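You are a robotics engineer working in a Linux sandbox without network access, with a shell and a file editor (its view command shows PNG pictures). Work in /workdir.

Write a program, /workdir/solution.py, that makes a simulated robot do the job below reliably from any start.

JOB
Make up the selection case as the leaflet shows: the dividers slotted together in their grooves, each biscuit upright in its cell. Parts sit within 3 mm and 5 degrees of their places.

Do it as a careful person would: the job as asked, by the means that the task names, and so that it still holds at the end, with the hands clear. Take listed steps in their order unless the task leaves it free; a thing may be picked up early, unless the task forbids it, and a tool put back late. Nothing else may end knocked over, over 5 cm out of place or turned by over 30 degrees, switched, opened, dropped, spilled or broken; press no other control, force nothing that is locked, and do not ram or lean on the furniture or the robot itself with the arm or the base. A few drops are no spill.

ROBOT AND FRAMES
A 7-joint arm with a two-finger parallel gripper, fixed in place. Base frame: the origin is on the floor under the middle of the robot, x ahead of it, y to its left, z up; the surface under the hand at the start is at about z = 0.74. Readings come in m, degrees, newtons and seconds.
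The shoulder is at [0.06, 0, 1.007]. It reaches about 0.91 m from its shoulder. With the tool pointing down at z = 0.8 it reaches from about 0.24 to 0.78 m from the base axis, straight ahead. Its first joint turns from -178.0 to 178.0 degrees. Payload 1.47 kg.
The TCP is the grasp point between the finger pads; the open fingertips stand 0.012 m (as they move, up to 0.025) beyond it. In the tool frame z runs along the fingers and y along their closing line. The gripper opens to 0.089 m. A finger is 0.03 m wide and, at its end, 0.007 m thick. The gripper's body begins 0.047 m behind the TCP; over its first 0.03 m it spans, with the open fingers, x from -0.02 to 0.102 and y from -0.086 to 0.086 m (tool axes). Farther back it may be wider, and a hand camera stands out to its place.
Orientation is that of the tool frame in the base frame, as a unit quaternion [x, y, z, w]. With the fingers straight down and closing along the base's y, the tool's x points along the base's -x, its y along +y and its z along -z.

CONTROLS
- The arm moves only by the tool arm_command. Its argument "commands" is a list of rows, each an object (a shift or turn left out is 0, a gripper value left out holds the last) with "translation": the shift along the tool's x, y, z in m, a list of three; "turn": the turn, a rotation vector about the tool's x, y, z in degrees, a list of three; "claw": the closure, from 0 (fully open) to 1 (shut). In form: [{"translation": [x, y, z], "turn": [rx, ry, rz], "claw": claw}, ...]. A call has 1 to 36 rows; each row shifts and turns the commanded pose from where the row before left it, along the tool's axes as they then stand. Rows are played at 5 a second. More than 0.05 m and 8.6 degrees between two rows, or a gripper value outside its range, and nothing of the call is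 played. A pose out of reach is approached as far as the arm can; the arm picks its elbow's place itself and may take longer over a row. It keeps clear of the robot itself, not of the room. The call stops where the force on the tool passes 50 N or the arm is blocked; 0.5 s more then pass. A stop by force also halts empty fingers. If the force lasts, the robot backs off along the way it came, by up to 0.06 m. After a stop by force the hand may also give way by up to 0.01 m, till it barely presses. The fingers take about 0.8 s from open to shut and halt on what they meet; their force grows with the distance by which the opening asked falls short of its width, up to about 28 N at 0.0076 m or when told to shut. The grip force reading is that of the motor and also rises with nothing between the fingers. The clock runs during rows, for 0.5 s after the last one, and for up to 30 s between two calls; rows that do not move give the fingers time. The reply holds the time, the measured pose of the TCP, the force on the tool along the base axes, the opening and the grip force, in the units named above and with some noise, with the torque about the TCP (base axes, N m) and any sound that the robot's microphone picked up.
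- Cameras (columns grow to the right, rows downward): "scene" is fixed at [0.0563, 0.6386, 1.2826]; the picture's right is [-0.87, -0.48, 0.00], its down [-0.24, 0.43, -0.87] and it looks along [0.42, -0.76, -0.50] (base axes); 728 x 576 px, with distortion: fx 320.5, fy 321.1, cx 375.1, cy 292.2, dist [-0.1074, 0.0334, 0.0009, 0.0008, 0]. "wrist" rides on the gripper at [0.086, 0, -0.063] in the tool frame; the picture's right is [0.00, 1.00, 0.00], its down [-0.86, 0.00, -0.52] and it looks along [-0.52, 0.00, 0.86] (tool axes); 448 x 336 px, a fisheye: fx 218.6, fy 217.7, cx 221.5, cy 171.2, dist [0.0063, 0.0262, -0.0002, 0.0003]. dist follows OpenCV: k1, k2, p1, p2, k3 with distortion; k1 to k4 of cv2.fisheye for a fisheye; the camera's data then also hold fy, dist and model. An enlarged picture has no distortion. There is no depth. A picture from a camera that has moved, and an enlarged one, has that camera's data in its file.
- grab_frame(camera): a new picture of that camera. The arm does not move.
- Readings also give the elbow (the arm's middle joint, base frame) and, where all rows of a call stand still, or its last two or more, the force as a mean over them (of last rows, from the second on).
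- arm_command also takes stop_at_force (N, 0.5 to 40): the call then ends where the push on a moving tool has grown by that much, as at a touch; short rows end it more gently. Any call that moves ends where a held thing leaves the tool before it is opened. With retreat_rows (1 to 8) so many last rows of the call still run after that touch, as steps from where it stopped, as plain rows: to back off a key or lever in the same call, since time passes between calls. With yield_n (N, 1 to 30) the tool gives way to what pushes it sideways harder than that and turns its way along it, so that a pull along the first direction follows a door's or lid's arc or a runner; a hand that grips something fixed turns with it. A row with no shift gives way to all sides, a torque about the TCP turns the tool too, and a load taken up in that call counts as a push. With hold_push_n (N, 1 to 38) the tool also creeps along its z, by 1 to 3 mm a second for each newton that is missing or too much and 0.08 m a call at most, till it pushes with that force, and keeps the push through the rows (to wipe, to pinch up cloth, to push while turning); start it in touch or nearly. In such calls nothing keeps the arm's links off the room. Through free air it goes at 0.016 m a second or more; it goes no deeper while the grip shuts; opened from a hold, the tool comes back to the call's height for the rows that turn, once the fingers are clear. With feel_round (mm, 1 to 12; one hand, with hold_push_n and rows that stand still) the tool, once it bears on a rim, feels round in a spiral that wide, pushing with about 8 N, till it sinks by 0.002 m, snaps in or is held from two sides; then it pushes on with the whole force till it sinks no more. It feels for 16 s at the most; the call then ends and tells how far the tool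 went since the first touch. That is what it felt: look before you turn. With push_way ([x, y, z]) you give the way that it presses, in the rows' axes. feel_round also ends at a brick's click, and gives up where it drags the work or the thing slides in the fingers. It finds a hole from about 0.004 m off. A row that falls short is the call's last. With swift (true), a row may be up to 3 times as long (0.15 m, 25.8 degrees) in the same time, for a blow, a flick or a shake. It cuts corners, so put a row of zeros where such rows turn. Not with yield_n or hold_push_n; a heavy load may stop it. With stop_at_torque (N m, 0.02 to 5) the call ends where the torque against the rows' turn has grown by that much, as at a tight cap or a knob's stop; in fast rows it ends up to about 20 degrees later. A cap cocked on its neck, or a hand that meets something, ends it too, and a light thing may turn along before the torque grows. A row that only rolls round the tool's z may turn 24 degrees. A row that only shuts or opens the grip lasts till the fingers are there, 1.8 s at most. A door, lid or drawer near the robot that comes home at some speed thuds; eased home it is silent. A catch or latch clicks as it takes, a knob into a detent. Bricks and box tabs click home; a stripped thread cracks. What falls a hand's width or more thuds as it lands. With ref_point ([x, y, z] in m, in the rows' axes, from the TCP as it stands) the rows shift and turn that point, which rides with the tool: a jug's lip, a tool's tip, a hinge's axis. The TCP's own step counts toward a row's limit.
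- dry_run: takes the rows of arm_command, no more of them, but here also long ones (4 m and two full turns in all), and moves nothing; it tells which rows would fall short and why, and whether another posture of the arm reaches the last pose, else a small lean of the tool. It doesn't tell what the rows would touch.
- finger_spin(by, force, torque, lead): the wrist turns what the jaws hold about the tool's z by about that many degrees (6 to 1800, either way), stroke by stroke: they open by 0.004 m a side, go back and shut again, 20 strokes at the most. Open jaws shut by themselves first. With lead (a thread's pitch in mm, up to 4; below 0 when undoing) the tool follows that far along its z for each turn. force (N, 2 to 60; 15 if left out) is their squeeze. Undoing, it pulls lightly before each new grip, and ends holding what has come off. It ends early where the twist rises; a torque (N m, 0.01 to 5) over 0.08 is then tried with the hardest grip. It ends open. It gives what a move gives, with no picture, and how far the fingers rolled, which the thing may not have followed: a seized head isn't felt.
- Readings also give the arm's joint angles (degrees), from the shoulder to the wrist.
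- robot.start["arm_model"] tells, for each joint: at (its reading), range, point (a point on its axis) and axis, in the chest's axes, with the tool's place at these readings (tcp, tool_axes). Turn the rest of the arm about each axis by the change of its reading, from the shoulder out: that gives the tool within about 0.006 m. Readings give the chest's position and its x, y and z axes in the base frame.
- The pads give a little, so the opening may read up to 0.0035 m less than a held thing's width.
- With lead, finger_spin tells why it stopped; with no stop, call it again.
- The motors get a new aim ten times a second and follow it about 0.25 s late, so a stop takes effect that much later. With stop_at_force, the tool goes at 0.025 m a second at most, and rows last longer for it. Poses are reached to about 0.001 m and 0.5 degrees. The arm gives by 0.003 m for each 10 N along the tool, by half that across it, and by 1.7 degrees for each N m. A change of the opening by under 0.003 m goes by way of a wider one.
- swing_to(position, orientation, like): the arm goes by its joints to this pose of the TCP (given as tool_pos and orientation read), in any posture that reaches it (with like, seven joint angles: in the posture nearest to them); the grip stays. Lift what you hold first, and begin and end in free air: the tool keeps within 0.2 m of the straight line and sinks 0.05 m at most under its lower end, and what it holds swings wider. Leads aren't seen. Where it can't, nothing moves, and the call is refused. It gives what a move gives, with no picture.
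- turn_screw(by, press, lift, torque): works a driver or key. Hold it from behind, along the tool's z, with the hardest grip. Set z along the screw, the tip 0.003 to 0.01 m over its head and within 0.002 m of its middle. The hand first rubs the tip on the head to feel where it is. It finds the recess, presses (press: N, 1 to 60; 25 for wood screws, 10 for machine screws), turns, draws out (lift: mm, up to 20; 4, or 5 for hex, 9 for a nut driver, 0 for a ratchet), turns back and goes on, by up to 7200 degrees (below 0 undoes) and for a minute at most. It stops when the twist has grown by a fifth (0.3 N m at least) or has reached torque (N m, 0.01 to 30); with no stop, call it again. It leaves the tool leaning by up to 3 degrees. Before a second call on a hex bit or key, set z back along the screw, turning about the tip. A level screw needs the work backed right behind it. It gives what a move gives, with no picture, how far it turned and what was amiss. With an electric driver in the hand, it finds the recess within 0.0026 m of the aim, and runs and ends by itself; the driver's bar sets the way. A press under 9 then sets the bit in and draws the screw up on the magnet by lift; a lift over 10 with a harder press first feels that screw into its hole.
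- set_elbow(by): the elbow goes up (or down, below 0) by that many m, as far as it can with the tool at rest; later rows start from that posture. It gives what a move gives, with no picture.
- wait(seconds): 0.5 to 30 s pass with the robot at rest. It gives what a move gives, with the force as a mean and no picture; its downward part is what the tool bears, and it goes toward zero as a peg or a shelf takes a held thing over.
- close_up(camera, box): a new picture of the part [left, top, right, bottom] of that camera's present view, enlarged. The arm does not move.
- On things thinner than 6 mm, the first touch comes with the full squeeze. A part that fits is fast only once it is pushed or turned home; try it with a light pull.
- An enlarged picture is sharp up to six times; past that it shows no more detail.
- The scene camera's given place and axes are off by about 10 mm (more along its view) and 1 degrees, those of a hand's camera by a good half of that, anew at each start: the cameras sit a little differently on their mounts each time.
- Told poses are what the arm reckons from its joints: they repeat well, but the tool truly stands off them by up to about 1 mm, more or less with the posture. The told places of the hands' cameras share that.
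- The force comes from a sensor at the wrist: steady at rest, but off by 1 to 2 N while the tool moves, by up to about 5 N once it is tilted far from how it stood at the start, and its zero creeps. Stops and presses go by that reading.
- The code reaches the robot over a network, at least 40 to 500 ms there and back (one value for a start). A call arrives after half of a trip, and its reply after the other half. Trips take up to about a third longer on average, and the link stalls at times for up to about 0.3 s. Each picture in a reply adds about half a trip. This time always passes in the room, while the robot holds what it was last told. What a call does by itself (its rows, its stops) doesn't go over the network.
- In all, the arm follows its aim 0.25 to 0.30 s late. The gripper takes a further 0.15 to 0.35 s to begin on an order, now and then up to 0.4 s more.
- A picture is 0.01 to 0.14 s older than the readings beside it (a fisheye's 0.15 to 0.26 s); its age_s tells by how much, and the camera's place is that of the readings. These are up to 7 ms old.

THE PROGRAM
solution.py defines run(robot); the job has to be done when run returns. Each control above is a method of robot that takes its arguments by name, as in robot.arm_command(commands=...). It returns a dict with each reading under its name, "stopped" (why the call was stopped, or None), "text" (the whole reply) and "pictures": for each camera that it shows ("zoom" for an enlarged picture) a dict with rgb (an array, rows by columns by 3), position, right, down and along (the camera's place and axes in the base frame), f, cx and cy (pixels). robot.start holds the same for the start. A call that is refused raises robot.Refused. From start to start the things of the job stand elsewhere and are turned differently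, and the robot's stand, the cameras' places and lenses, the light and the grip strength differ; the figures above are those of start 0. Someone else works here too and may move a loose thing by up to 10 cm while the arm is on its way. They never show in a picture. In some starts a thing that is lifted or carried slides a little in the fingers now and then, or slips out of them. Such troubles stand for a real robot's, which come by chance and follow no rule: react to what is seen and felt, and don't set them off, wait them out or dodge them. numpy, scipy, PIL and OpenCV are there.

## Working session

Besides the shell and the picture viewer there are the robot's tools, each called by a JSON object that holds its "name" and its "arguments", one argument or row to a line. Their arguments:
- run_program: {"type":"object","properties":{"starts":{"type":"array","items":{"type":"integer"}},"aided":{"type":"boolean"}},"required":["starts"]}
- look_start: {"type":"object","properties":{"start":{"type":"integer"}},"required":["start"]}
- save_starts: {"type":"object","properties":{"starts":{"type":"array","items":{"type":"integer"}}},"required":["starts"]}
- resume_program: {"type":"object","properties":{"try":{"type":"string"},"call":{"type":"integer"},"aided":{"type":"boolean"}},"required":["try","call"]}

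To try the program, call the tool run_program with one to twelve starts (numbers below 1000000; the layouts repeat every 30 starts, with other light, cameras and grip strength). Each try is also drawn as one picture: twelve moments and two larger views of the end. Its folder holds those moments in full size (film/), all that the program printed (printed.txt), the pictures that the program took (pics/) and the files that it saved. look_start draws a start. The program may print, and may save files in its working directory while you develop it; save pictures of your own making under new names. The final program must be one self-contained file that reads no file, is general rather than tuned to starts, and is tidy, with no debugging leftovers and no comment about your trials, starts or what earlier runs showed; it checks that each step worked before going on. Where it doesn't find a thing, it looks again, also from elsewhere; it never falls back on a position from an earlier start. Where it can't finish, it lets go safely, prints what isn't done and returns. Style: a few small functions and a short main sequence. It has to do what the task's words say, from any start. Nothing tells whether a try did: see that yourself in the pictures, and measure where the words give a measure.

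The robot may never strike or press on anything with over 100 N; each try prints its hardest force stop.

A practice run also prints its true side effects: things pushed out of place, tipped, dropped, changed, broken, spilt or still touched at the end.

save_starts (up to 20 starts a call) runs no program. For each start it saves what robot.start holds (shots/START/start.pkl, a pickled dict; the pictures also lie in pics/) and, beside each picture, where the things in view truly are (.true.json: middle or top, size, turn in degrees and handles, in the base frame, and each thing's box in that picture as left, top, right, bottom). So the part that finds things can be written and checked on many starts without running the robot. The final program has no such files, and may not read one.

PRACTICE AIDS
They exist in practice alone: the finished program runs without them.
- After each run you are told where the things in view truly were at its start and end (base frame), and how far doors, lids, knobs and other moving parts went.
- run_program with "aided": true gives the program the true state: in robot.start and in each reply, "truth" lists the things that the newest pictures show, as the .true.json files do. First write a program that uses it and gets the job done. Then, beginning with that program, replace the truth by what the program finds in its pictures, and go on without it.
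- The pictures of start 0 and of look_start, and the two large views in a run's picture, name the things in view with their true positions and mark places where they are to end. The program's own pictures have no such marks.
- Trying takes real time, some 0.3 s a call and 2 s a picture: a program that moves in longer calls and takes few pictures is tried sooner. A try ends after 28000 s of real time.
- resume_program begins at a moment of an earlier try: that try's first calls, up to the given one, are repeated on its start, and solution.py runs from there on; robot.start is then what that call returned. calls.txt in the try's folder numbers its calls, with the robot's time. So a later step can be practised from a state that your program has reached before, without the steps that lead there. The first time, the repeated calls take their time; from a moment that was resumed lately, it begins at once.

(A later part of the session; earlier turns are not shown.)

View /workdir/pics/all_wrist.png

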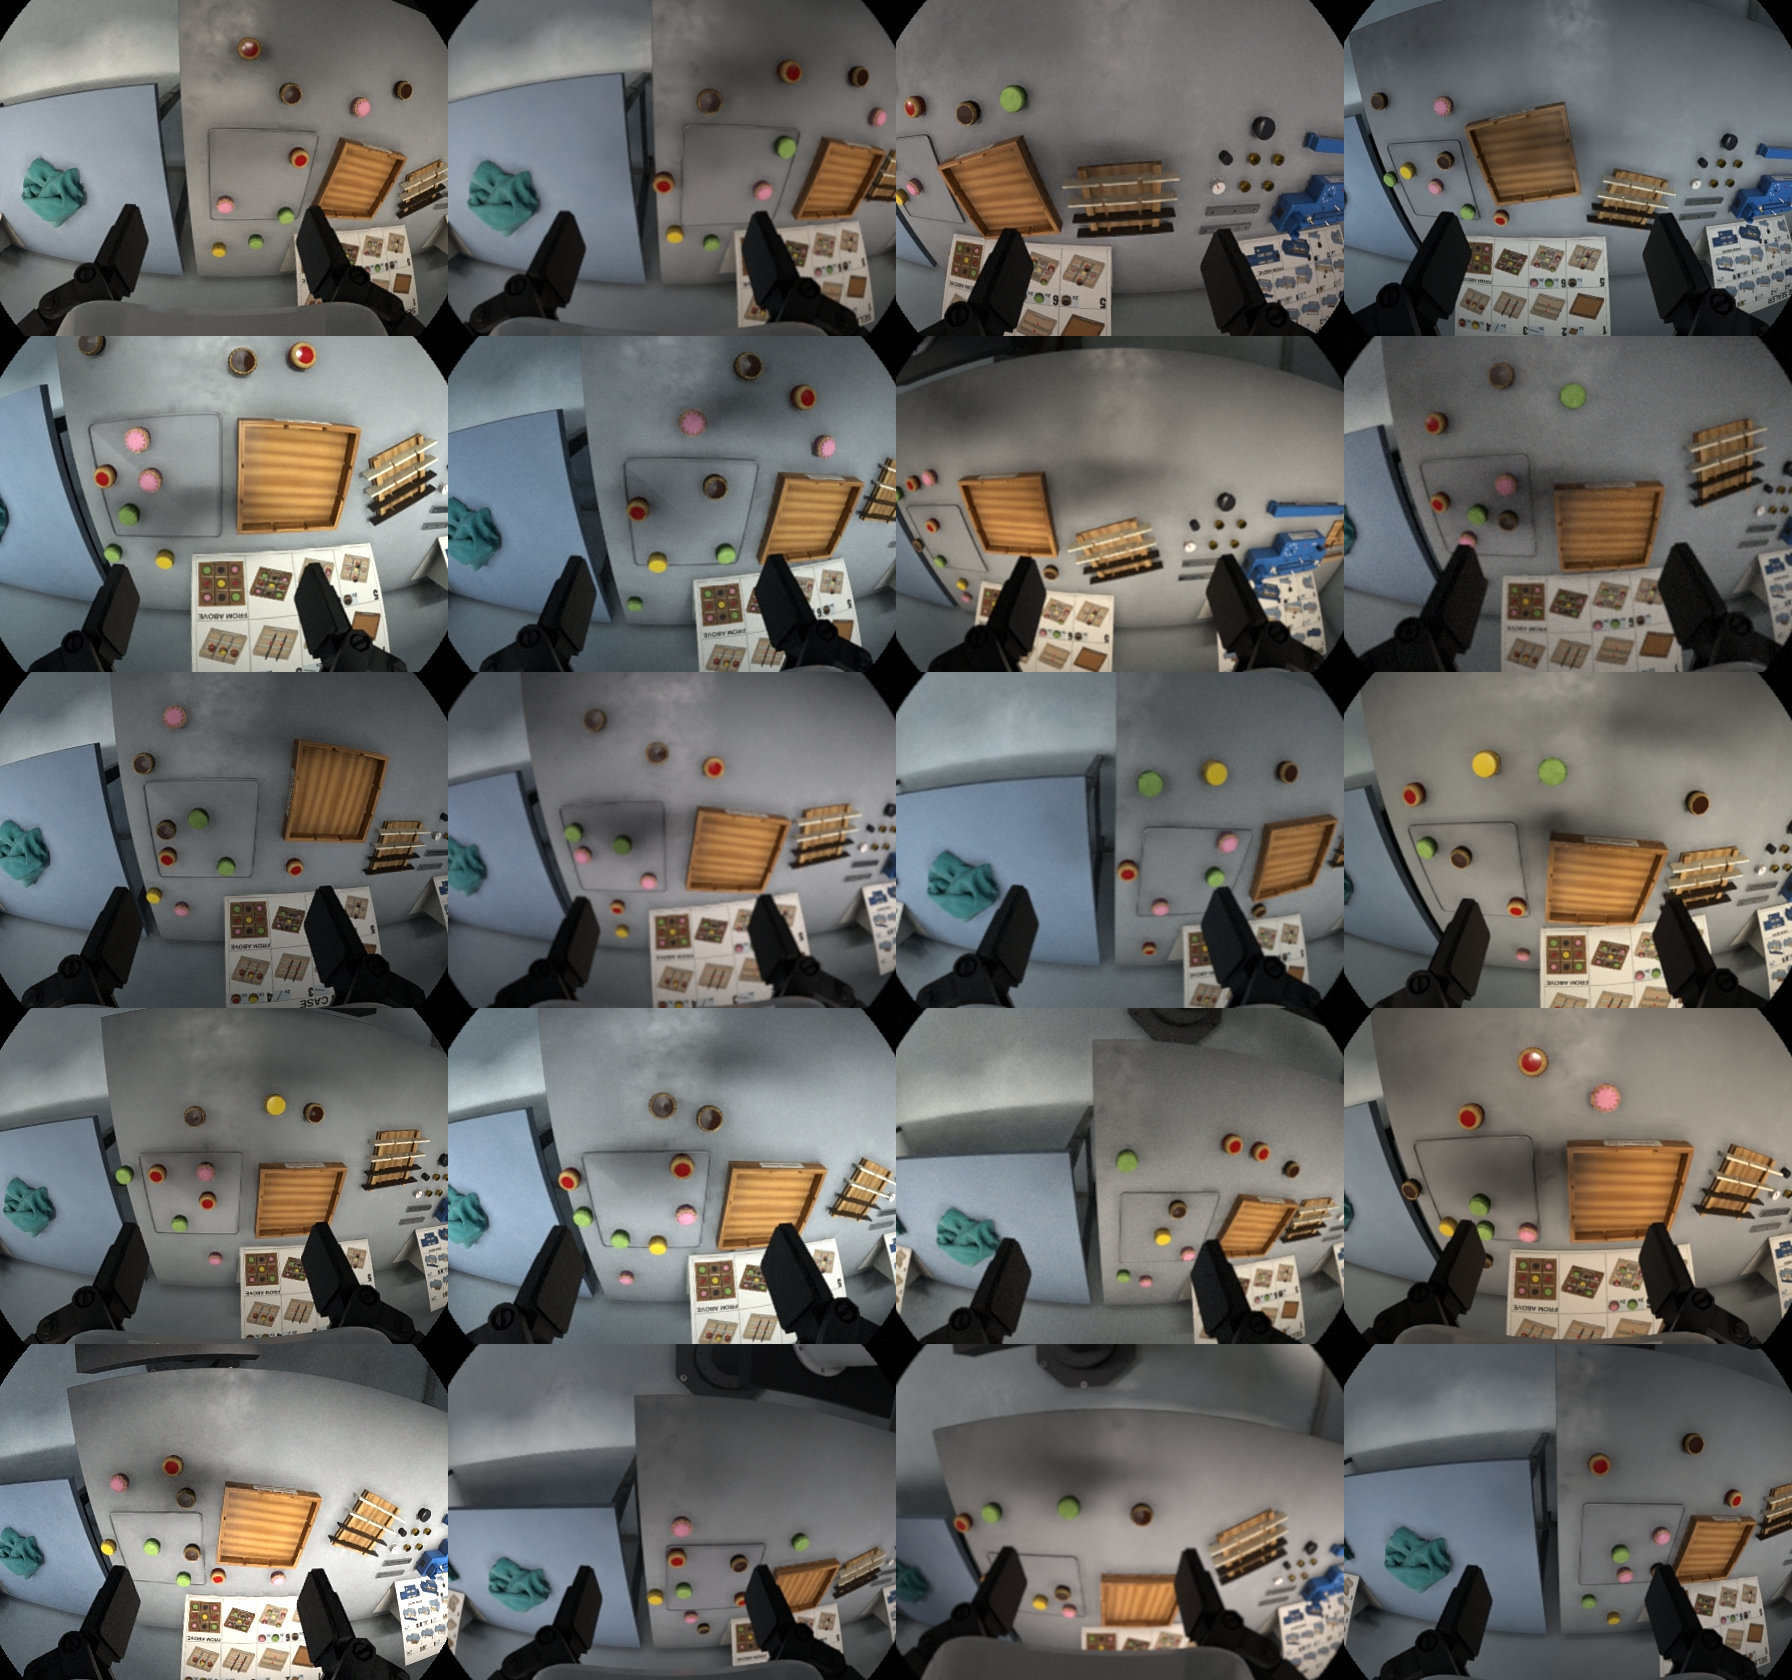

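View /workdir/pics/all_scene.png

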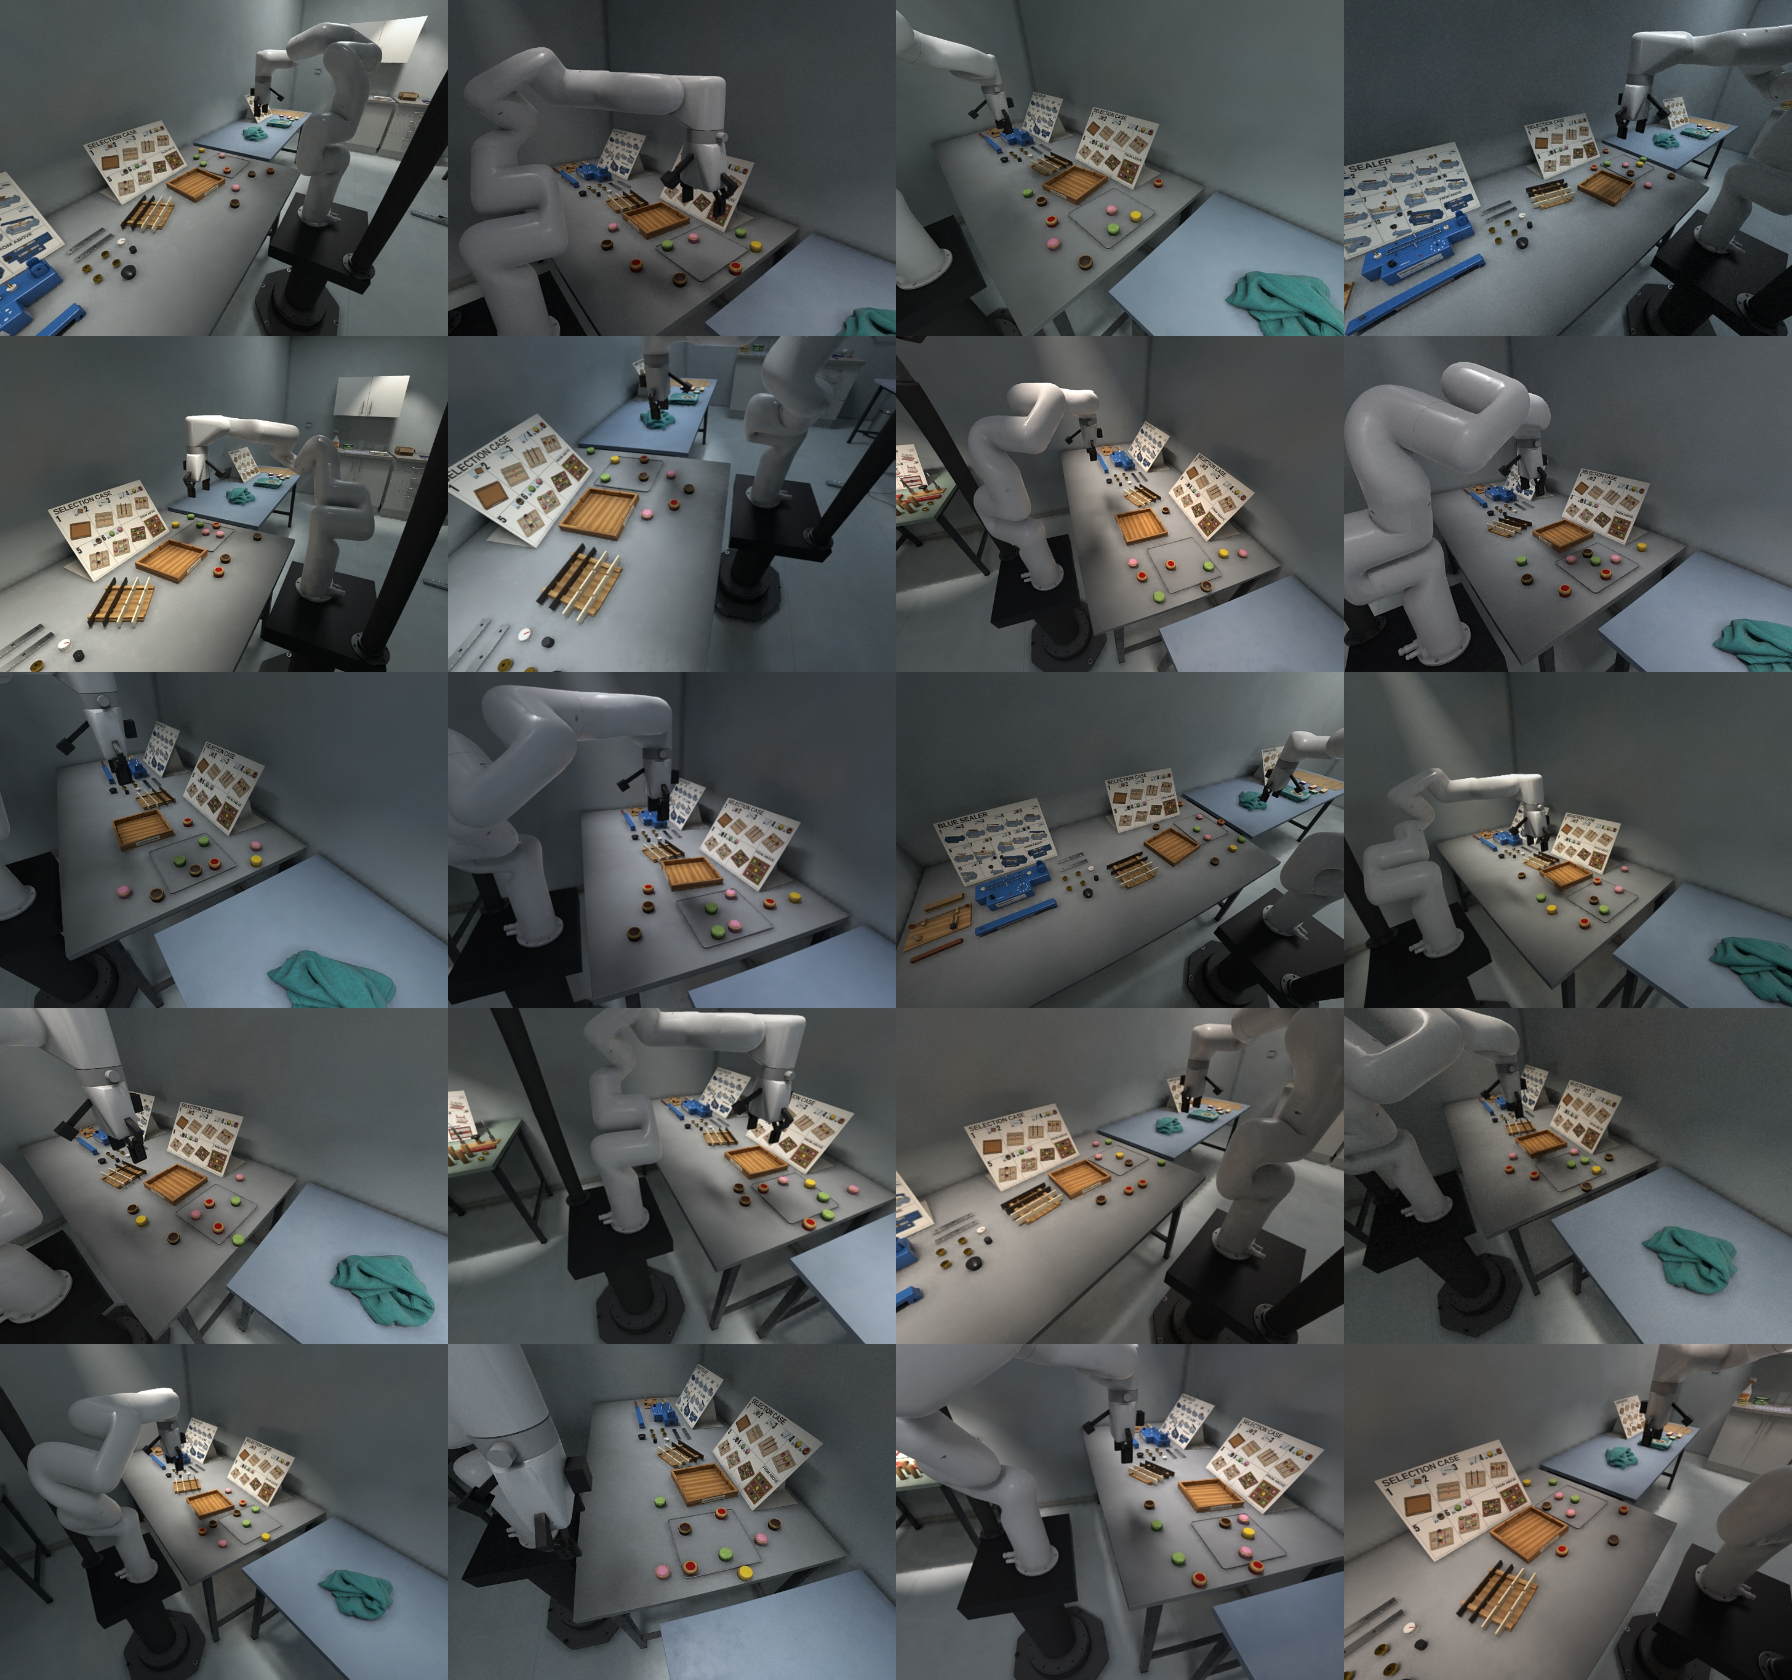

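```bash
cd /workdir; cat > base.py <<'E'
import numpy as np, cv2, pickle, time
from scipy.spatial.transform import Rotation as Rot
DOWN = np.diag([-1.0, 1.0, -1.0])
def ori(yaw=0, pitch=0):
    return Rot.from_euler('z', yaw, degrees=True).as_matrix() @ Rot.from_euler('y', -pitch, degrees=True).as_matrix() @ DOWN
class Arm:
    def __init__(s, robot):
        s.r = robot; s.last = robot.start; s.sync()
    def sync(s):
        s.p = np.array(s.last['tool_pos']); s.R = Rot.from_quat(s.last['orientation']).as_matrix()
    def rows(s, p, R, step=0.04, claw=None):
        p = np.array(p, float)
        rv = Rot.from_matrix(s.R.T @ R).as_rotvec()
        n = int(max(1, np.ceil(np.linalg.norm(p - s.p) / step), np.ceil(np.degrees(np.linalg.norm(rv)) / 8)))
        out = []
        for i in range(n):
            Ri = s.R @ Rot.from_rotvec(rv * i / n).as_matrix()
            row = {'translation': (Ri.T @ (p - s.p) / n).tolist(), 'turn': np.degrees(rv / n).tolist()}
            if claw is not None: row['claw'] = claw
            out.append(row)
        s.p, s.R = p, R
        return out
    def go(s, p, R=None, step=0.04, claw=None, rest=2, **k):
        R = s.R if R is None else R
        rows = s.rows(p, R, step, claw) + [{}] * rest
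        for i in range(0, len(rows), 36):
            s.last = s.r.arm_command(commands=rows[i:i + 36], **k)
        Rm = Rot.from_quat(s.last['orientation']).as_matrix()
        print('go', np.round(p, 4), 'err mm', np.round((np.array(s.last['tool_pos']) - p) * 1e3, 1), 'deg', np.round(Rot.from_matrix(Rm @ R.T).as_rotvec(degrees=True), 2), s.last['stopped'], 'F', s.last['ft_force'], 'w', s.last['gripper_width'], s.last['grasp_force'], s.last['joint angles'], 't', s.last['time_s'], list(s.last['pictures']))
        return s.last
E
cat base.py > solution.py; cat >> solution.py <<'E'
def run(robot):
    a = Arm(robot); log = []
    print([m for m in dir(robot) if not m.startswith('_')])
    print(robot.start['truth'])
    r = a.go([0.58, 0.11, 1.0], ori(0, 30)); print(r['text']); print(r.keys())
    r = robot.grab_frame(camera='wrist'); log.append(r); print(r['text']); print(r['truth'])
    for box in ([74, 40, 374, 265], [100, 60, 230, 160], [210, 60, 340, 160], [100, 140, 230, 240], [210, 140, 340, 240]):
        r = robot.close_up(camera='wrist', box=box); log.append(r)
        print(r['text'], {k: (v if k != 'rgb' else v.shape) for k, v in r['pictures']['zoom'].items()})
    r = robot.close_up(camera='scene', box=[70, 240, 290, 430]); log.append(r)
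    pickle.dump(log, open('log.pkl', 'wb'))
E
```

```text
(no output)
```

{"name": "run_program", "arguments": {
  "starts": [4],
  "aided": true
}}

```text
start 4: the program ran to its end; ended at 3 s after 8 calls; force stops 0; side effects: none; picture: runs/003_start4/film.png
truly, at the start (base frame, m): selection case middle [0.583, 0.085, 0.755], turned -89.0 degrees; cream divider middle [0.523, 0.304, 0.76], turned -60.0 degrees; cream divider middle [0.558, 0.324, 0.76], turned -60.0 degrees; black divider middle [0.593, 0.344, 0.76], turned -60.0 degrees; black divider middle [0.627, 0.364, 0.76], turned -60.0 degrees; iced gem middle [0.581, -0.158, 0.757], turned 78.0 degrees; chocolate cup middle [0.349, -0.233, 0.754], turned 18.0 degrees; pistachio macaron middle [0.649, -0.211, 0.757], turned 101.0 degrees; jam drop middle [0.57, -0.24, 0.757], turned 124.0 degrees; lemon round middle [0.764, -0.16, 0.754], turned 139.0 degrees; jam drop middle [0.383, 0.074, 0.754], turned 130.0 degrees; pistachio macaron middle [0.753, -0.279, 0.754], turned -117.0 degrees; chocolate cup middle [0.4, -0.012, 0.754], turned 108.0 degrees; iced gem middle [0.511, -0.17, 0.757], turned -15.0 degrees; baking tray middle [0.593, -0.152, 0.744], turned -90.0 degrees; selection leaflet middle [0.846, 0.111, 0.873], turned -89.0 degrees
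truly, at the end (base frame, m): selection case middle [0.583, 0.085, 0.755], turned -89.0 degrees; cream divider middle [0.523, 0.304, 0.76], turned -60.0 degrees; cream divider middle [0.558, 0.324, 0.76], turned -60.0 degrees; black divider middle [0.593, 0.344, 0.76], turned -60.0 degrees; black divider middle [0.627, 0.364, 0.76], turned -60.0 degrees; iced gem middle [0.581, -0.158, 0.757], turned 78.0 degrees; chocolate cup middle [0.349, -0.233, 0.754], turned 18.0 degrees; pistachio macaron middle [0.649, -0.211, 0.757], turned 101.0 degrees; jam drop middle [0.57, -0.24, 0.757], turned 124.0 degrees; lemon round middle [0.764, -0.16, 0.754], turned 139.0 degrees; jam drop middle [0.383, 0.074, 0.754], turned 130.0 degrees; pistachio macaron middle [0.753, -0.279, 0.754], turned -117.0 degrees; chocolate cup middle [0.4, -0.012, 0.754], turned 108.0 degrees; iced gem middle [0.511, -0.17, 0.757], turned -15.0 degrees; selection leaflet middle [0.846, 0.111, 0.873], turned -89.0 degrees; divider rack middle [0.575, 0.334, 0.748], turned -60.0 degrees
 'lemon round', 'centre': [0.764, -0.16, 0.754], 'size': [0.041, 0.041, 0.027], 'yaw': 139.0, 'tilt': 0, 'foot_top_z': [0.74, 0.767]}, {'name': 'jam drop', 'centre': [0.383, 0.074, 0.754], 'size': [0.041, 0.041, 0.027], 'yaw': 130.0, 'tilt': 0, 'foot_top_z': [0.74, 0.767]}, {'name': 'pistachio macaron', 'centre': [0.753, -0.279, 0.754], 'size': [0.041, 0.041, 0.027], 'yaw': -117.0, 'tilt': 0, 'foot_top_z': [0.74, 0.767]}, {'name': 'chocolate cup', 'centre': [0.4, -0.012, 0.754], 'size': [0.041, 0.041, 0.027], 'yaw': 108.0, 'tilt': 0, 'foot_top_z': [0.74, 0.767]}, {'name': 'iced gem', 'centre': [0.511, -0.17, 0.757], 'size': [0.041, 0.041, 0.027], 'yaw': -15.0, 'tilt': 0, 'foot_top_z': [0.744, 0.771]}, {'name': 'selection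 leaflet', 'centre': [0.846, 0.111, 0.873], 'size': [0.42, 0.193, 0.265], 'yaw': -89.0, 'tilt': 0, 'foot_top_z': [0.74, 1.005]}, {'name': 'divider rack', 'centre': [0.575, 0.334, 0.748], 'size': [0.14, 0.16, 0.017], 'yaw': -60.0, 'tilt': 0, 'foot_top_z': [0.74, 0.757]}]
1.10 times; it has an f, cx and cy of its own {'position': array([0.4738, 0.1095, 1.0123]), 'right': array([-0.0056,  1.    , -0.    ]), 'down': array([0.4809, 0.0027, 0.8767]), 'along': array([ 0.8767,  0.0049, -0.4809]), 'f': 239.5, 'cx': 218.6, 'cy': 257.0, 'age_s': 0.216, 'rgb': (448, 448, 3)}
2.83 times; it has an f, cx and cy of its own {'position': array([0.4738, 0.1096, 1.0123]), 'right': array([-5.7e-03,  1.0e+00,  1.0e-04]), 'down': array([0.481 , 0.0027, 0.8767]), 'along': array([ 0.8767,  0.005 , -0.481 ]), 'f': 619.3, 'cx': 421.4, 'cy': 433.3, 'age_s': 0.216, 'rgb': (448, 448, 3)}
2.86 times; it has an f, cx and cy of its own {'position': array([0.4738, 0.1096, 1.0123]), 'right': array([-5.6e-03,  1.0e+00,  1.0e-04]), 'down': array([0.481 , 0.0026, 0.8767]), 'along': array([ 0.8766,  0.0049, -0.4811]), 'f': 624.2, 'cx': 35.8, 'cy': 434.0, 'age_s': 0.215, 'rgb': (448, 448, 3)}
3.01 times; it has an f, cx and cy of its own {'position': array([0.4738, 0.1096, 1.0123]), 'right': array([-0.0056,  1.    , -0.    ]), 'down': array([0.481 , 0.0027, 0.8767]), 'along': array([ 0.8767,  0.0049, -0.4811]), 'f': 658.0, 'cx': 421.2, 'cy': 156.7, 'age_s': 0.205, 'rgb': (448, 448, 3)}
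3.03 times; it has an f, cx and cy of its own {'position': array([0.4738, 0.1096, 1.0124]), 'right': array([-0.0055,  1.    , -0.    ]), 'down': array([0.481 , 0.0027, 0.8767]), 'along': array([ 0.8767,  0.0048, -0.481 ]), 'f': 663.1, 'cx': 35.7, 'cy': 156.7, 'age_s': 0.205, 'rgb': (448, 448, 3)}
```

```bash
cd /workdir; ls -R runs/003_start4; cut -c1-600 runs/003_start4/printed.txt; cat runs/003_start4/calls.txt | cut -c1-300
```

```text
runs/003_start4:
calls.txt
film
film.png
log.pkl
pics
printed.txt
solution.py

runs/003_start4/film:
00_0s.png
01_0s.png
02_0s.png
03_0s.png
04_0s.png
05_0s.png
06_3s.png
07_3s.png
08_3s.png
09_3s.png
10_3s.png
11_3s.png

runs/003_start4/pics:
000_scene.json
000_scene.png
000_wrist.json
000_wrist.png
002_wrist.json
002_wrist.png
003_zoom.json
003_zoom.png
004_zoom.json
004_zoom.png
005_zoom.json
005_zoom.png
006_zoom.json
006_zoom.png
007_zoom.json
007_zoom.png
008_zoom.json
008_zoom.png
['Refused', 'start']
[{'name': 'selection case', 'centre': [0.583, 0.085, 0.755], 'size': [0.2, 0.2, 0.03], 'yaw': -89.0, 'tilt': 0, 'foot_top_z': [0.74, 0.77]}, {'name': 'cream divider', 'centre': [0.523, 0.304, 0.76], 'size': [0.189, 0.004, 0.024], 'yaw': -60.0, 'tilt': 0, 'foot_top_z': [0.748, 0.772]}, {'name': 'cream divider', 'centre': [0.558, 0.324, 0.76], 'size': [0.189, 0.004, 0.024], 'yaw': -60.0, 'tilt': 0, 'foot_top_z': [0.748, 0.772]}, {'name': 'black divider', 'centre': [0.593, 0.344, 0.76], 'size': [0.189, 0.004, 0.024], 'yaw': -60.0, 'tilt': 0, 'foot_top_z': [0.748, 0.772]}, {'name': 'black divider'
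go [0.58 0.11 1.  ] err mm [-0.5  0.2  0.1] deg [-0.06 -0.13  0.22] None F [-1.0, 0.5, -0.5] w 0.0888 0.2 [107.7, -56.0, -72.0, 124.3, -78.9, 68.1, -118.2] t 2.0 []
time_s: 2.0
tool_pos: [0.5795, 0.1102, 1.0001]
orientation: [-0.002, 0.966, 0.0, 0.26]
ft_force: [-1.0, 0.5, -0.5]
mean force: [-0.64, 0.64, -0.83]
torque: [-0.06, -0.17, -0.03]
gripper_width: 0.0888
grasp_force: 0.2
joint angles: [107.7, -56.0, -72.0, 124.3, -78.9, 68.1, -118.2]
elbow: [0.1791, -0.208, 1.184]
joints allow a turn about the tool's z of: [320.0, -50.0]
chest position: [0.0, 0.0, 1.0069]
chest axes: [[1.0, 0.0, 0.0], [0.0, 1.0, 0.0], [0.0, 0.0, 1.0]]
dict_keys(['stopped', 'text', 'time_s', 'tool_pos', 'orientation', 'ft_force', 'mean force', 'torque', 'gripper_width', 'grasp_force', 'joint angles', 'elbow', "joints allow a turn about the tool's z of", 'chest position', 'chest axes', 'truth', 'pictures'])
taken
[{'name': 'selection case', 'centre': [0.583, 0.085, 0.755], 'size': [0.2, 0.2, 0.03], 'yaw': -89.0, 'tilt': 0, 'foot_top_z': [0.74, 0.77]}, {'name': 'cream divider', 'centre': [0.523, 0.304, 0.76], 'size': [0.189, 0.004, 0.024], 'yaw': -60.0, 'tilt': 0, 'foot_top_z': [0.748, 0.772]}, {'name': 'cream divider', 'centre': [0.558, 0.324, 0.76], 'size': [0.189, 0.004, 0.024], 'yaw': -60.0, 'tilt': 0, 'foot_top_z': [0.748, 0.772]}, {'name': 'black divider', 'centre': [0.593, 0.344, 0.76], 'size': [0.189, 0.004, 0.024], 'yaw': -60.0, 'tilt': 0, 'foot_top_z': [0.748, 0.772]}, {'name': 'black divider'
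1.10 times; it has an f, cx and cy of its own {'position': array([0.4738, 0.1095, 1.0123]), 'right': array([-0.0056,  1.    , -0.    ]), 'down': array([0.4809, 0.0027, 0.8767]), 'along': array([ 0.8767,  0.0049, -0.4809]), 'f': 239.5, 'cx': 218.6, 'cy': 257.0, 'age_s': 0.216, 'rgb': (448, 448, 3)}
2.83 times; it has an f, cx and cy of its own {'position': array([0.4738, 0.1096, 1.0123]), 'right': array([-5.7e-03,  1.0e+00,  1.0e-04]), 'down': array([0.481 , 0.0027, 0.8767]), 'along': array([ 0.8767,  0.005 , -0.481 ]), 'f': 619.3, 'cx': 421.4, 'cy': 433.3, 'age_s': 0.216, 'rgb': (448, 448, 3)}
2.86 times; it has an f, cx and cy of its own {'position': array([0.4738, 0.1096, 1.0123]), 'right': array([-5.6e-03,  1.0e+00,  1.0e-04]), 'down': array([0.481 , 0.0026, 0.8767]), 'along': array([ 0.8766,  0.0049, -0.4811]), 'f': 624.2, 'cx': 35.8, 'cy': 434.0, 'age_s': 0.215, 'rgb': (448, 448, 3)}
3.01 times; it has an f, cx and cy of its own {'position': array([0.4738, 0.1096, 1.0123]), 'right': array([-0.0056,  1.    , -0.    ]), 'down': array([0.481 , 0.0027, 0.8767]), 'along': array([ 0.8767,  0.0049, -0.4811]), 'f': 658.0, 'cx': 421.2, 'cy': 156.7, 'age_s': 0.205, 'rgb': (448, 448, 3)}
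3.03 times; it has an f, cx and cy of its own {'position': array([0.4738, 0.1096, 1.0124]), 'right': array([-0.0055,  1.    , -0.    ]), 'down': array([0.481 , 0.0027, 0.8767]), 'along': array([ 0.8767,  0.0048, -0.481 ]), 'f': 663.1, 'cx': 35.7, 'cy': 156.7, 'age_s': 0.205, 'rgb': (448, 448, 3)}
1 2.0 s arm_command
2 2.1 s grab_frame
3 2.3 s close_up
4 2.5 s close_up
5 2.7 s close_up
6 2.9 s close_up
7 3.1 s close_up
8 3.3 s close_up
```

```bash
cd /workdir; cat > mont.py <<'E'
import cv2,sys,numpy as np
def mont(out,files,n=3,rot=False,size=None,scale=1):
    ims=[cv2.imread(f) if isinstance(f,str) else f for f in files]
    if rot: ims=[i[::-1,::-1] for i in ims]
    h=max(i.shape[0] for i in ims); w=max(i.shape[1] for i in ims)
    ims=[cv2.copyMakeBorder(i,0,h-i.shape[0]+2,0,w-i.shape[1]+2,cv2.BORDER_CONSTANT) for i in ims]
    while len(ims)%n: ims.append(ims[0]*0)
    m=np.vstack([np.hstack(ims[i:i+n]) for i in range(0,len(ims),n)])
    if scale!=1: m=cv2.resize(m,None,fx=scale,fy=scale,interpolation=cv2.INTER_CUBIC if scale>1 else cv2.INTER_AREA)
    cv2.imwrite(out,m)
if __name__=='__main__':
    mont('pics/m.png',sys.argv[4:],int(sys.argv[1]),int(sys.argv[2]),scale=float(sys.argv[3]))
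E
P=runs/003_start4/pics; python3 mont.py 3 1 1.3 $P/007_zoom.png $P/006_zoom.png $P/002_wrist.png $P/005_zoom.png $P/004_zoom.png $P/003_zoom.png
```

```text
(no output)
```

View /workdir/pics/m.png

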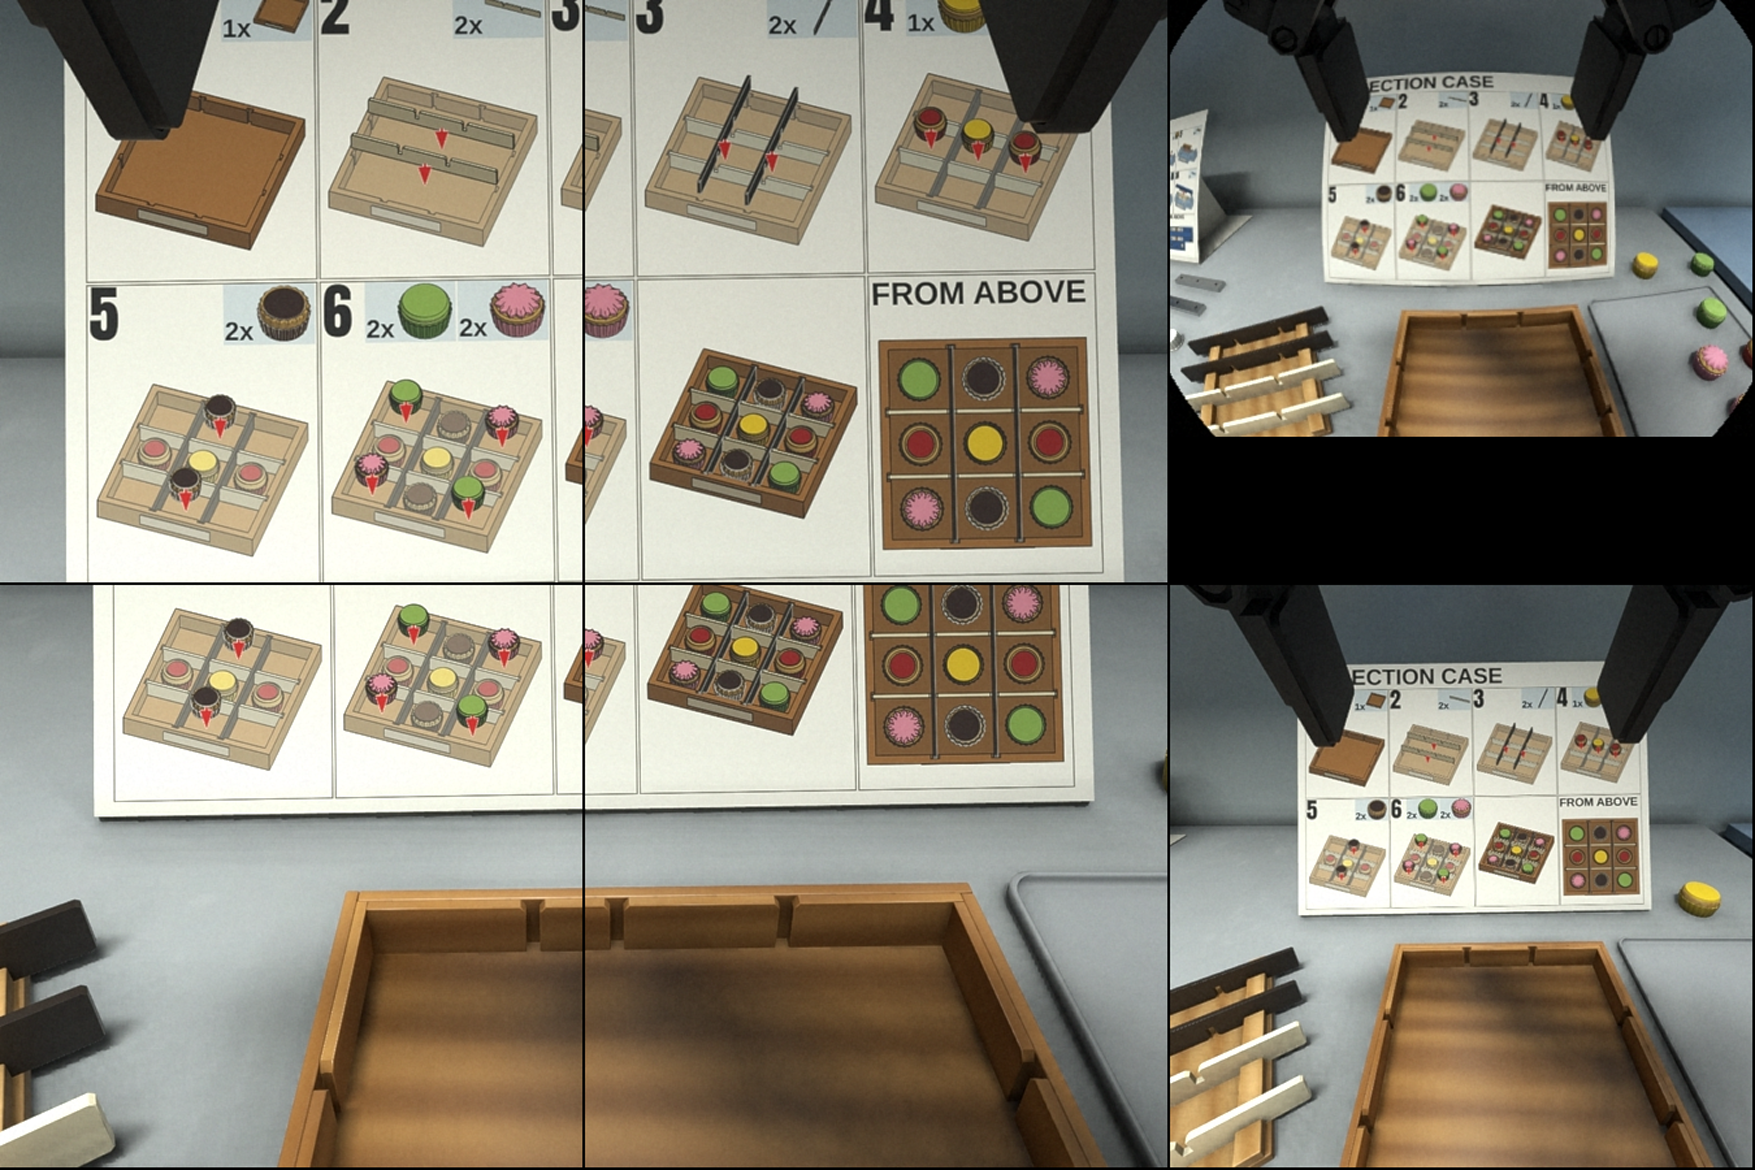

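```bash
cd /workdir; python3 -c "
import pickle
for s in range(0,20,3):
    d=pickle.load(open(f'shots/{s}/start.pkl','rb'))
    from scipy.spatial.transform import Rotation as Rot
    import numpy as np
    R=Rot.from_quat(d['orientation']).as_matrix()
    for c in ('wrist','scene'):
        p=d['pictures'][c]; print(s,c,p['f'],p['fy'],p['cx'],p['cy'],p['dist'], (R.T@(p['position']-d['tool_pos'])).round(4) if c=='wrist' else '', (R.T@p['along']).round(4) if c=='wrist' else '')
"
cat >> base.py <<'E'
def proj(pic, P):
    P = np.atleast_2d(P) - pic['position']
    X = np.stack([P @ pic['right'], P @ pic['down'], P @ pic['along']], 1)
    if pic.get('model') == 'fisheye':
        r = np.hypot(X[:, 0], X[:, 1]) + 1e-12; th = np.arctan2(r, X[:, 2]); k = pic['dist']
        d = th * (1 + k[0] * th**2 + k[1] * th**4 + k[2] * th**6 + k[3] * th**8) / r
    else:
        d = 1 / X[:, 2]
        if 'dist' in pic:
            r2 = (X[:, 0]**2 + X[:, 1]**2) * d * d; d = d * (1 + pic['dist'][0] * r2 + pic['dist'][1] * r2**2)
    return np.stack([pic['cx'] + pic['f'] * X[:, 0] * d, pic['cy'] + pic.get('fy', pic['f']) * X[:, 1] * d], 1)
class Cam:
    def __init__(s, robot, arm):
        s.r, s.a, s.log = robot, arm, []
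        p = robot.start['pictures']['wrist']; s.w = p; s.sc = robot.start['pictures']['scene']
        R = Rot.from_quat(robot.start['orientation']).as_matrix()
        s.t = R.T @ (p['position'] - robot.start['tool_pos']); s.ax = [R.T @ p[k] for k in ('right', 'down', 'along')]
    def now(s):
        R = Rot.from_quat(s.a.last['orientation']).as_matrix()
        return dict(s.w, position=s.a.last['tool_pos'] + R @ s.t, right=R @ s.ax[0], down=R @ s.ax[1], along=R @ s.ax[2])
    def zoom(s, P, half, cam='wrist', tag=''):
        c = s.now() if cam == 'wrist' else s.sc
        H, W = c['rgb'].shape[:2]
        u, v = proj(c, P)[0]; u = np.clip(u, half, W - half); v = np.clip(v, half, H - half)
        r = s.r.close_up(camera=cam, box=[int(u - half), int(v - half), int(u + half), int(v + half)])
        p = r['pictures']['zoom']; p['tag'] = tag; p['cam'] = cam; p['read'] = {k: v for k, v in s.a.last.items() if k not in ('pictures', 'truth')}; s.log.append(p); return p
    def grab(s, tag=''):
        p = s.r.grab_frame(camera='wrist')['pictures']['wrist']; p['tag'] = tag; p['cam'] = 'wrist'; p['read'] = {k: v for k, v in s.a.last.items() if k not in ('pictures', 'truth')}; s.log.append(p); return p
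    def save(s):
        pickle.dump(s.log, open('log.pkl', 'wb'))
E
cat base.py > solution.py; cat >> solution.py <<'E'
def run(robot):
    a = Arm(robot); c = Cam(robot, a)
    C = np.array([0.583, 0.085, 0.77])
    q = Rot.from_matrix(ori()).as_quat().tolist()
    a.last = robot.swing_to(position=[0.5, 0.085, 0.98], orientation=q, like=[10, 0, 0, 100, 0, 70, -170]); a.sync()
    print(a.last['text'])
    a.go([0.583+0.03, 0.085, 0.90], ori(0, 0)); c.grab(); c.zoom(C, 140)
    a.go([0.583+0.09, 0.085, 0.83], ori(0, 0)); c.grab()
    c.zoom(C + [0.095, 0.03, -0.01], 35); c.zoom(C + [0.095, 0.095, -0.01], 35); c.zoom(C + [0.03, 0.095, -0.01], 35)
    a.go([0.583-0.01, 0.085+0.03, 0.81], ori(0, 0)); c.grab()
    c.zoom(C + [-0.095, 0.03, 0], 35)
    D = np.array([0.523, 0.304, 0.76]); n = np.array([np.cos(np.radians(30)), np.sin(np.radians(30)), 0]); u = np.array([-n[1], n[0], 0])
    a.go(D - 0.03 * n + [0, 0, 0.06], ori(30, 30)); c.grab(); c.zoom(D, 130); c.zoom(D + 0.03 * u, 35); c.zoom(D + 0.08 * u, 35); c.zoom(D + 0.03 * u + 0.08 * n, 30)
    a.go(D + 0.06 * n - 0.09 * u + [0, 0, 0.06], ori(120, 30)); c.grab(); c.zoom(D + 0.06 * n - 0.07 * u, 70)
    a.go(D + 0.12 * n + [0, 0, 0.11], ori(30, 0)); c.grab(); c.zoom(D + 0.06 * n, 130)
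    for B in ([0.511, -0.17, 0.757], [0.57, -0.24, 0.757], [0.649, -0.211, 0.757], [0.764, -0.16, 0.754], [0.4, -0.012, 0.754]):
        a.go(a.p + [0, 0, 0.06])
        B = np.array(B); yaw = -40 if B[0] < 0.7 else -10; n = ori(yaw) @ [-1, 0, 0]
        a.go(B - 0.02 * n + [0, 0, 0.1], ori(yaw, 30))
        a.go(B - 0.02 * n + [0, 0, 0.055], ori(yaw, 30)); c.zoom(B, 50)
    c.save()
E
```

```text
0 wrist 218.6 217.7 221.5 171.2 [ 0.0063  0.0262 -0.0002  0.0003] [ 0.0855  0.0005 -0.0645] [-5.17e-01 -4.00e-04  8.56e-01]
0 scene 320.5 321.1 375.1 292.2 [-0.1074  0.0334  0.0009  0.0008  0.    ]  
3 wrist 218.6 217.7 221.5 171.2 [ 0.0063  0.0262 -0.0002  0.0003] [ 0.0865  0.0004 -0.0642] [-0.5176  0.001   0.8556]
3 scene 311.5 312.1 375.1 292.2 [-0.1074  0.0334  0.0009  0.0008  0.    ]  
6 wrist 218.6 217.7 221.5 171.2 [ 0.0063  0.0262 -0.0002  0.0003] [ 0.0863  0.0006 -0.0638] [-5.172e-01  1.000e-04  8.559e-01]
6 scene 323.8 324.5 375.1 292.2 [-0.1074  0.0334  0.0009  0.0008  0.    ]  
9 wrist 218.6 217.7 221.5 171.2 [ 0.0063  0.0262 -0.0002  0.0003] [ 0.0867  0.0003 -0.064 ] [-5.17e-01 -8.00e-04  8.56e-01]
9 scene 401.8 402.7 375.1 292.2 [-0.1074  0.0334  0.0009  0.0008  0.    ]  
12 wrist 218.6 217.7 221.5 171.2 [ 0.0063  0.0262 -0.0002  0.0003] [ 0.0859  0.0006 -0.0638] [-5.185e-01 -2.000e-04  8.551e-01]
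12 scene 314.6 315.3 375.1 292.2 [-0.1074  0.0334  0.0009  0.0008  0.    ]  
15 wrist 218.6 217.7 221.5 171.2 [ 0.0063  0.0262 -0.0002  0.0003] [ 0.0867 -0.0004 -0.0643] [-0.5175  0.0014  0.8557]
15 scene 324.0 324.7 375.1 292.2 [-0.1074  0.0334  0.0009  0.0008  0.    ]  
18 wrist 218.6 217.7 221.5 171.2 [ 0.0063  0.0262 -0.0002  0.0003] [ 0.0868  0.0002 -0.0638] [-0.5178 -0.0009  0.8555]
18 scene 374.0 374.8 375.1 292.2 [-0.1074  0.0334  0.0009  0.0008  0.    ]  
```

{"name": "run_program", "arguments": {
  "starts": [4],
  "aided": true
}}

```text
start 4: the program ran to its end; ended at 43 s after 44 calls; force stops 0; side effects: none; picture: runs/004_start4/film.png
truly, at the start (base frame, m): selection case middle [0.583, 0.085, 0.755], turned -89.0 degrees; cream divider middle [0.523, 0.304, 0.76], turned -60.0 degrees; cream divider middle [0.558, 0.324, 0.76], turned -60.0 degrees; black divider middle [0.593, 0.344, 0.76], turned -60.0 degrees; black divider middle [0.627, 0.364, 0.76], turned -60.0 degrees; iced gem middle [0.581, -0.158, 0.757], turned 78.0 degrees; chocolate cup middle [0.349, -0.233, 0.754], turned 18.0 degrees; pistachio macaron middle [0.649, -0.211, 0.757], turned 101.0 degrees; jam drop middle [0.57, -0.24, 0.757], turned 124.0 degrees; lemon round middle [0.764, -0.16, 0.754], turned 139.0 degrees; jam drop middle [0.383, 0.074, 0.754], turned 130.0 degrees; pistachio macaron middle [0.753, -0.279, 0.754], turned -117.0 degrees; chocolate cup middle [0.4, -0.012, 0.754], turned 108.0 degrees; iced gem middle [0.511, -0.17, 0.757], turned -15.0 degrees; baking tray middle [0.593, -0.152, 0.744], turned -90.0 degrees; selection leaflet middle [0.846, 0.111, 0.873], turned -89.0 degrees
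truly, at the end (base frame, m): selection case middle [0.583, 0.085, 0.755], turned -89.0 degrees; iced gem middle [0.581, -0.158, 0.757], turned 78.0 degrees; chocolate cup middle [0.349, -0.233, 0.754], turned 18.0 degrees; pistachio macaron middle [0.649, -0.211, 0.757], turned 101.0 degrees; jam drop middle [0.57, -0.24, 0.757], turned 124.0 degrees; lemon round middle [0.764, -0.16, 0.754], turned 139.0 degrees; jam drop middle [0.383, 0.074, 0.754], turned 130.0 degrees; pistachio macaron middle [0.753, -0.279, 0.754], turned -117.0 degrees; chocolate cup middle [0.4, -0.012, 0.754], turned 108.0 degrees; iced gem middle [0.511, -0.17, 0.757], turned -15.0 degrees; fuse cap middle [0.528, 0.511, 0.751], turned 90.0 degrees; thumb nut middle [0.528, 0.571, 0.749], turned 90.0 degrees; divider rack middle [0.575, 0.334, 0.748], turned -60.0 degrees; timer knob middle [0.588, 0.511, 0.748], turned -50.0 degrees; thumb nut middle [0.588, 0.571, 0.749], turned 90.0 degrees; clamp strip middle [0.653, 0.571, 0.744], turned -90.0 degrees
8 0.0 [-56.9, 45.7, 126.9, 160.3, -32.5, 88.0, 15.8] t 24.4 []
go [ 0.4957 -0.1571  0.812 ] err mm [-356.   289.4    0.9] deg [ 5.000e-02  8.000e-02 -5.387e+01] None F [0.4, 0.5, -0.2] w 0.0888 0.1 [-54.3, 38.2, 119.2, 163.6, -36.4, 76.6, 15.3] t 25.8 []
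go [ 0.4957 -0.1571  0.872 ] err mm [-356.   289.8    0.9] deg [ 1.600e-01  5.000e-02 -5.385e+01] None F [-0.1, 0.2, -0.5] w 0.0888 0.0 [-57.7, 47.7, 129.5, 159.2, -31.1, 91.1, 16.0] t 27.5 []
go [ 0.5547 -0.2271  0.857 ] err mm [-428.1  306.7    6.7] deg [ 2.700e-01  1.000e-02 -5.383e+01] None F [0.4, 0.4, -0.4] w 0.0888 0.0 [-67.8, 60.6, 135.3, 168.8, -32.4, 97.3, 16.6] t 28.6 []
go [ 0.5547 -0.2271  0.812 ] err mm [-428.1  306.2    7. ] deg [ 1.600e-01  5.000e-02 -5.385e+01] None F [0.5, 0.7, -0.4] w 0.0888 0.2 [-76.7, 46.6, 138.0, 173.7, -32.5, 80.8, 9.3] t 30.4 []
go [ 0.5547 -0.2271  0.872 ] err mm [-428.5  306.4    6.5] deg [ 1.600e-01  5.000e-02 -5.385e+01] None F [0.7, 0.6, -0.6] w 0.0888 0.0 [-76.8, 56.2, 146.3, 168.1, -25.4, 95.8, 9.0] t 32.1 []
go [ 0.6337 -0.1981  0.857 ] err mm [-488.8  265.    17.8] deg [  0.08   0.16 -53.97] None F [0.0, 0.5, -0.5] w 0.0888 0.1 [-80.4, 58.5, 143.5, 168.7, -29.9, 97.5, 5.9] t 32.9 []
go [ 0.6337 -0.1981  0.812 ] err mm [-488.9  265.2   62.9] deg [ 4.000e-02  6.000e-02 -5.395e+01] None F [0.3, 0.4, -0.5] w 0.0888 0.1 [-80.3, 58.5, 143.6, 168.8, -29.9, 97.5, 5.9] t 33.8 []
go [ 0.6337 -0.1981  0.872 ] err mm [-489.1  265.7   33.6] deg [  0.2    0.15 -53.87] None F [0.5, 0.4, -0.5] w 0.0888 0.0 [-89.1, 56.5, 155.5, 165.6, -22.5, 99.6, -1.5] t 35.3 []
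go [ 0.7443 -0.1565  0.854 ] err mm [-591.1  218.9   50.7] deg [ 9.000e-02  6.000e-02 -8.159e+01] None F [0.1, 0.9, -0.8] w 0.0888 0.1 [-91.3, 57.0, 156.1, 166.2, -24.1, 99.6, -5.3] t 36.2 []
go [ 0.7443 -0.1565  0.809 ] err mm [-591.7  218.5   73. ] deg [ 2.100e-01  5.000e-02 -8.157e+01] None F [0.4, 0.5, -0.5] w 0.0888 0.1 [-90.1, 56.1, 152.6, 169.0, -26.7, 95.8, -3.6] t 37.3 []
go [ 0.7443 -0.1565  0.869 ] err mm [-591.5  218.6   36.1] deg [ 2.100e-01  2.000e-02 -8.165e+01] None F [0.5, 0.8, -0.6] w 0.0888 0.2 [-91.2, 57.4, 156.2, 166.2, -24.1, 99.8, -5.2] t 38.3 []
go [0.3847 0.0009 0.854 ] err mm [-130.1  439.4   35.1] deg [ -0.15  -0.27 -81.39] None F [0.9, 0.2, -0.4] w 0.0888 0.0 [-88.0, -37.3, 142.8, 84.6, 19.5, 96.0, -7.2] t 41.4 []
go [0.3847 0.0009 0.809 ] err mm [-129.4  439.4   34.8] deg [ -0.19  -0.38 -81.37] None F [0.7, 0.3, -0.2] w 0.0888 0.1 [-87.6, -40.8, 142.8, 87.4, 21.7, 90.7, -8.6] t 42.9 []
```

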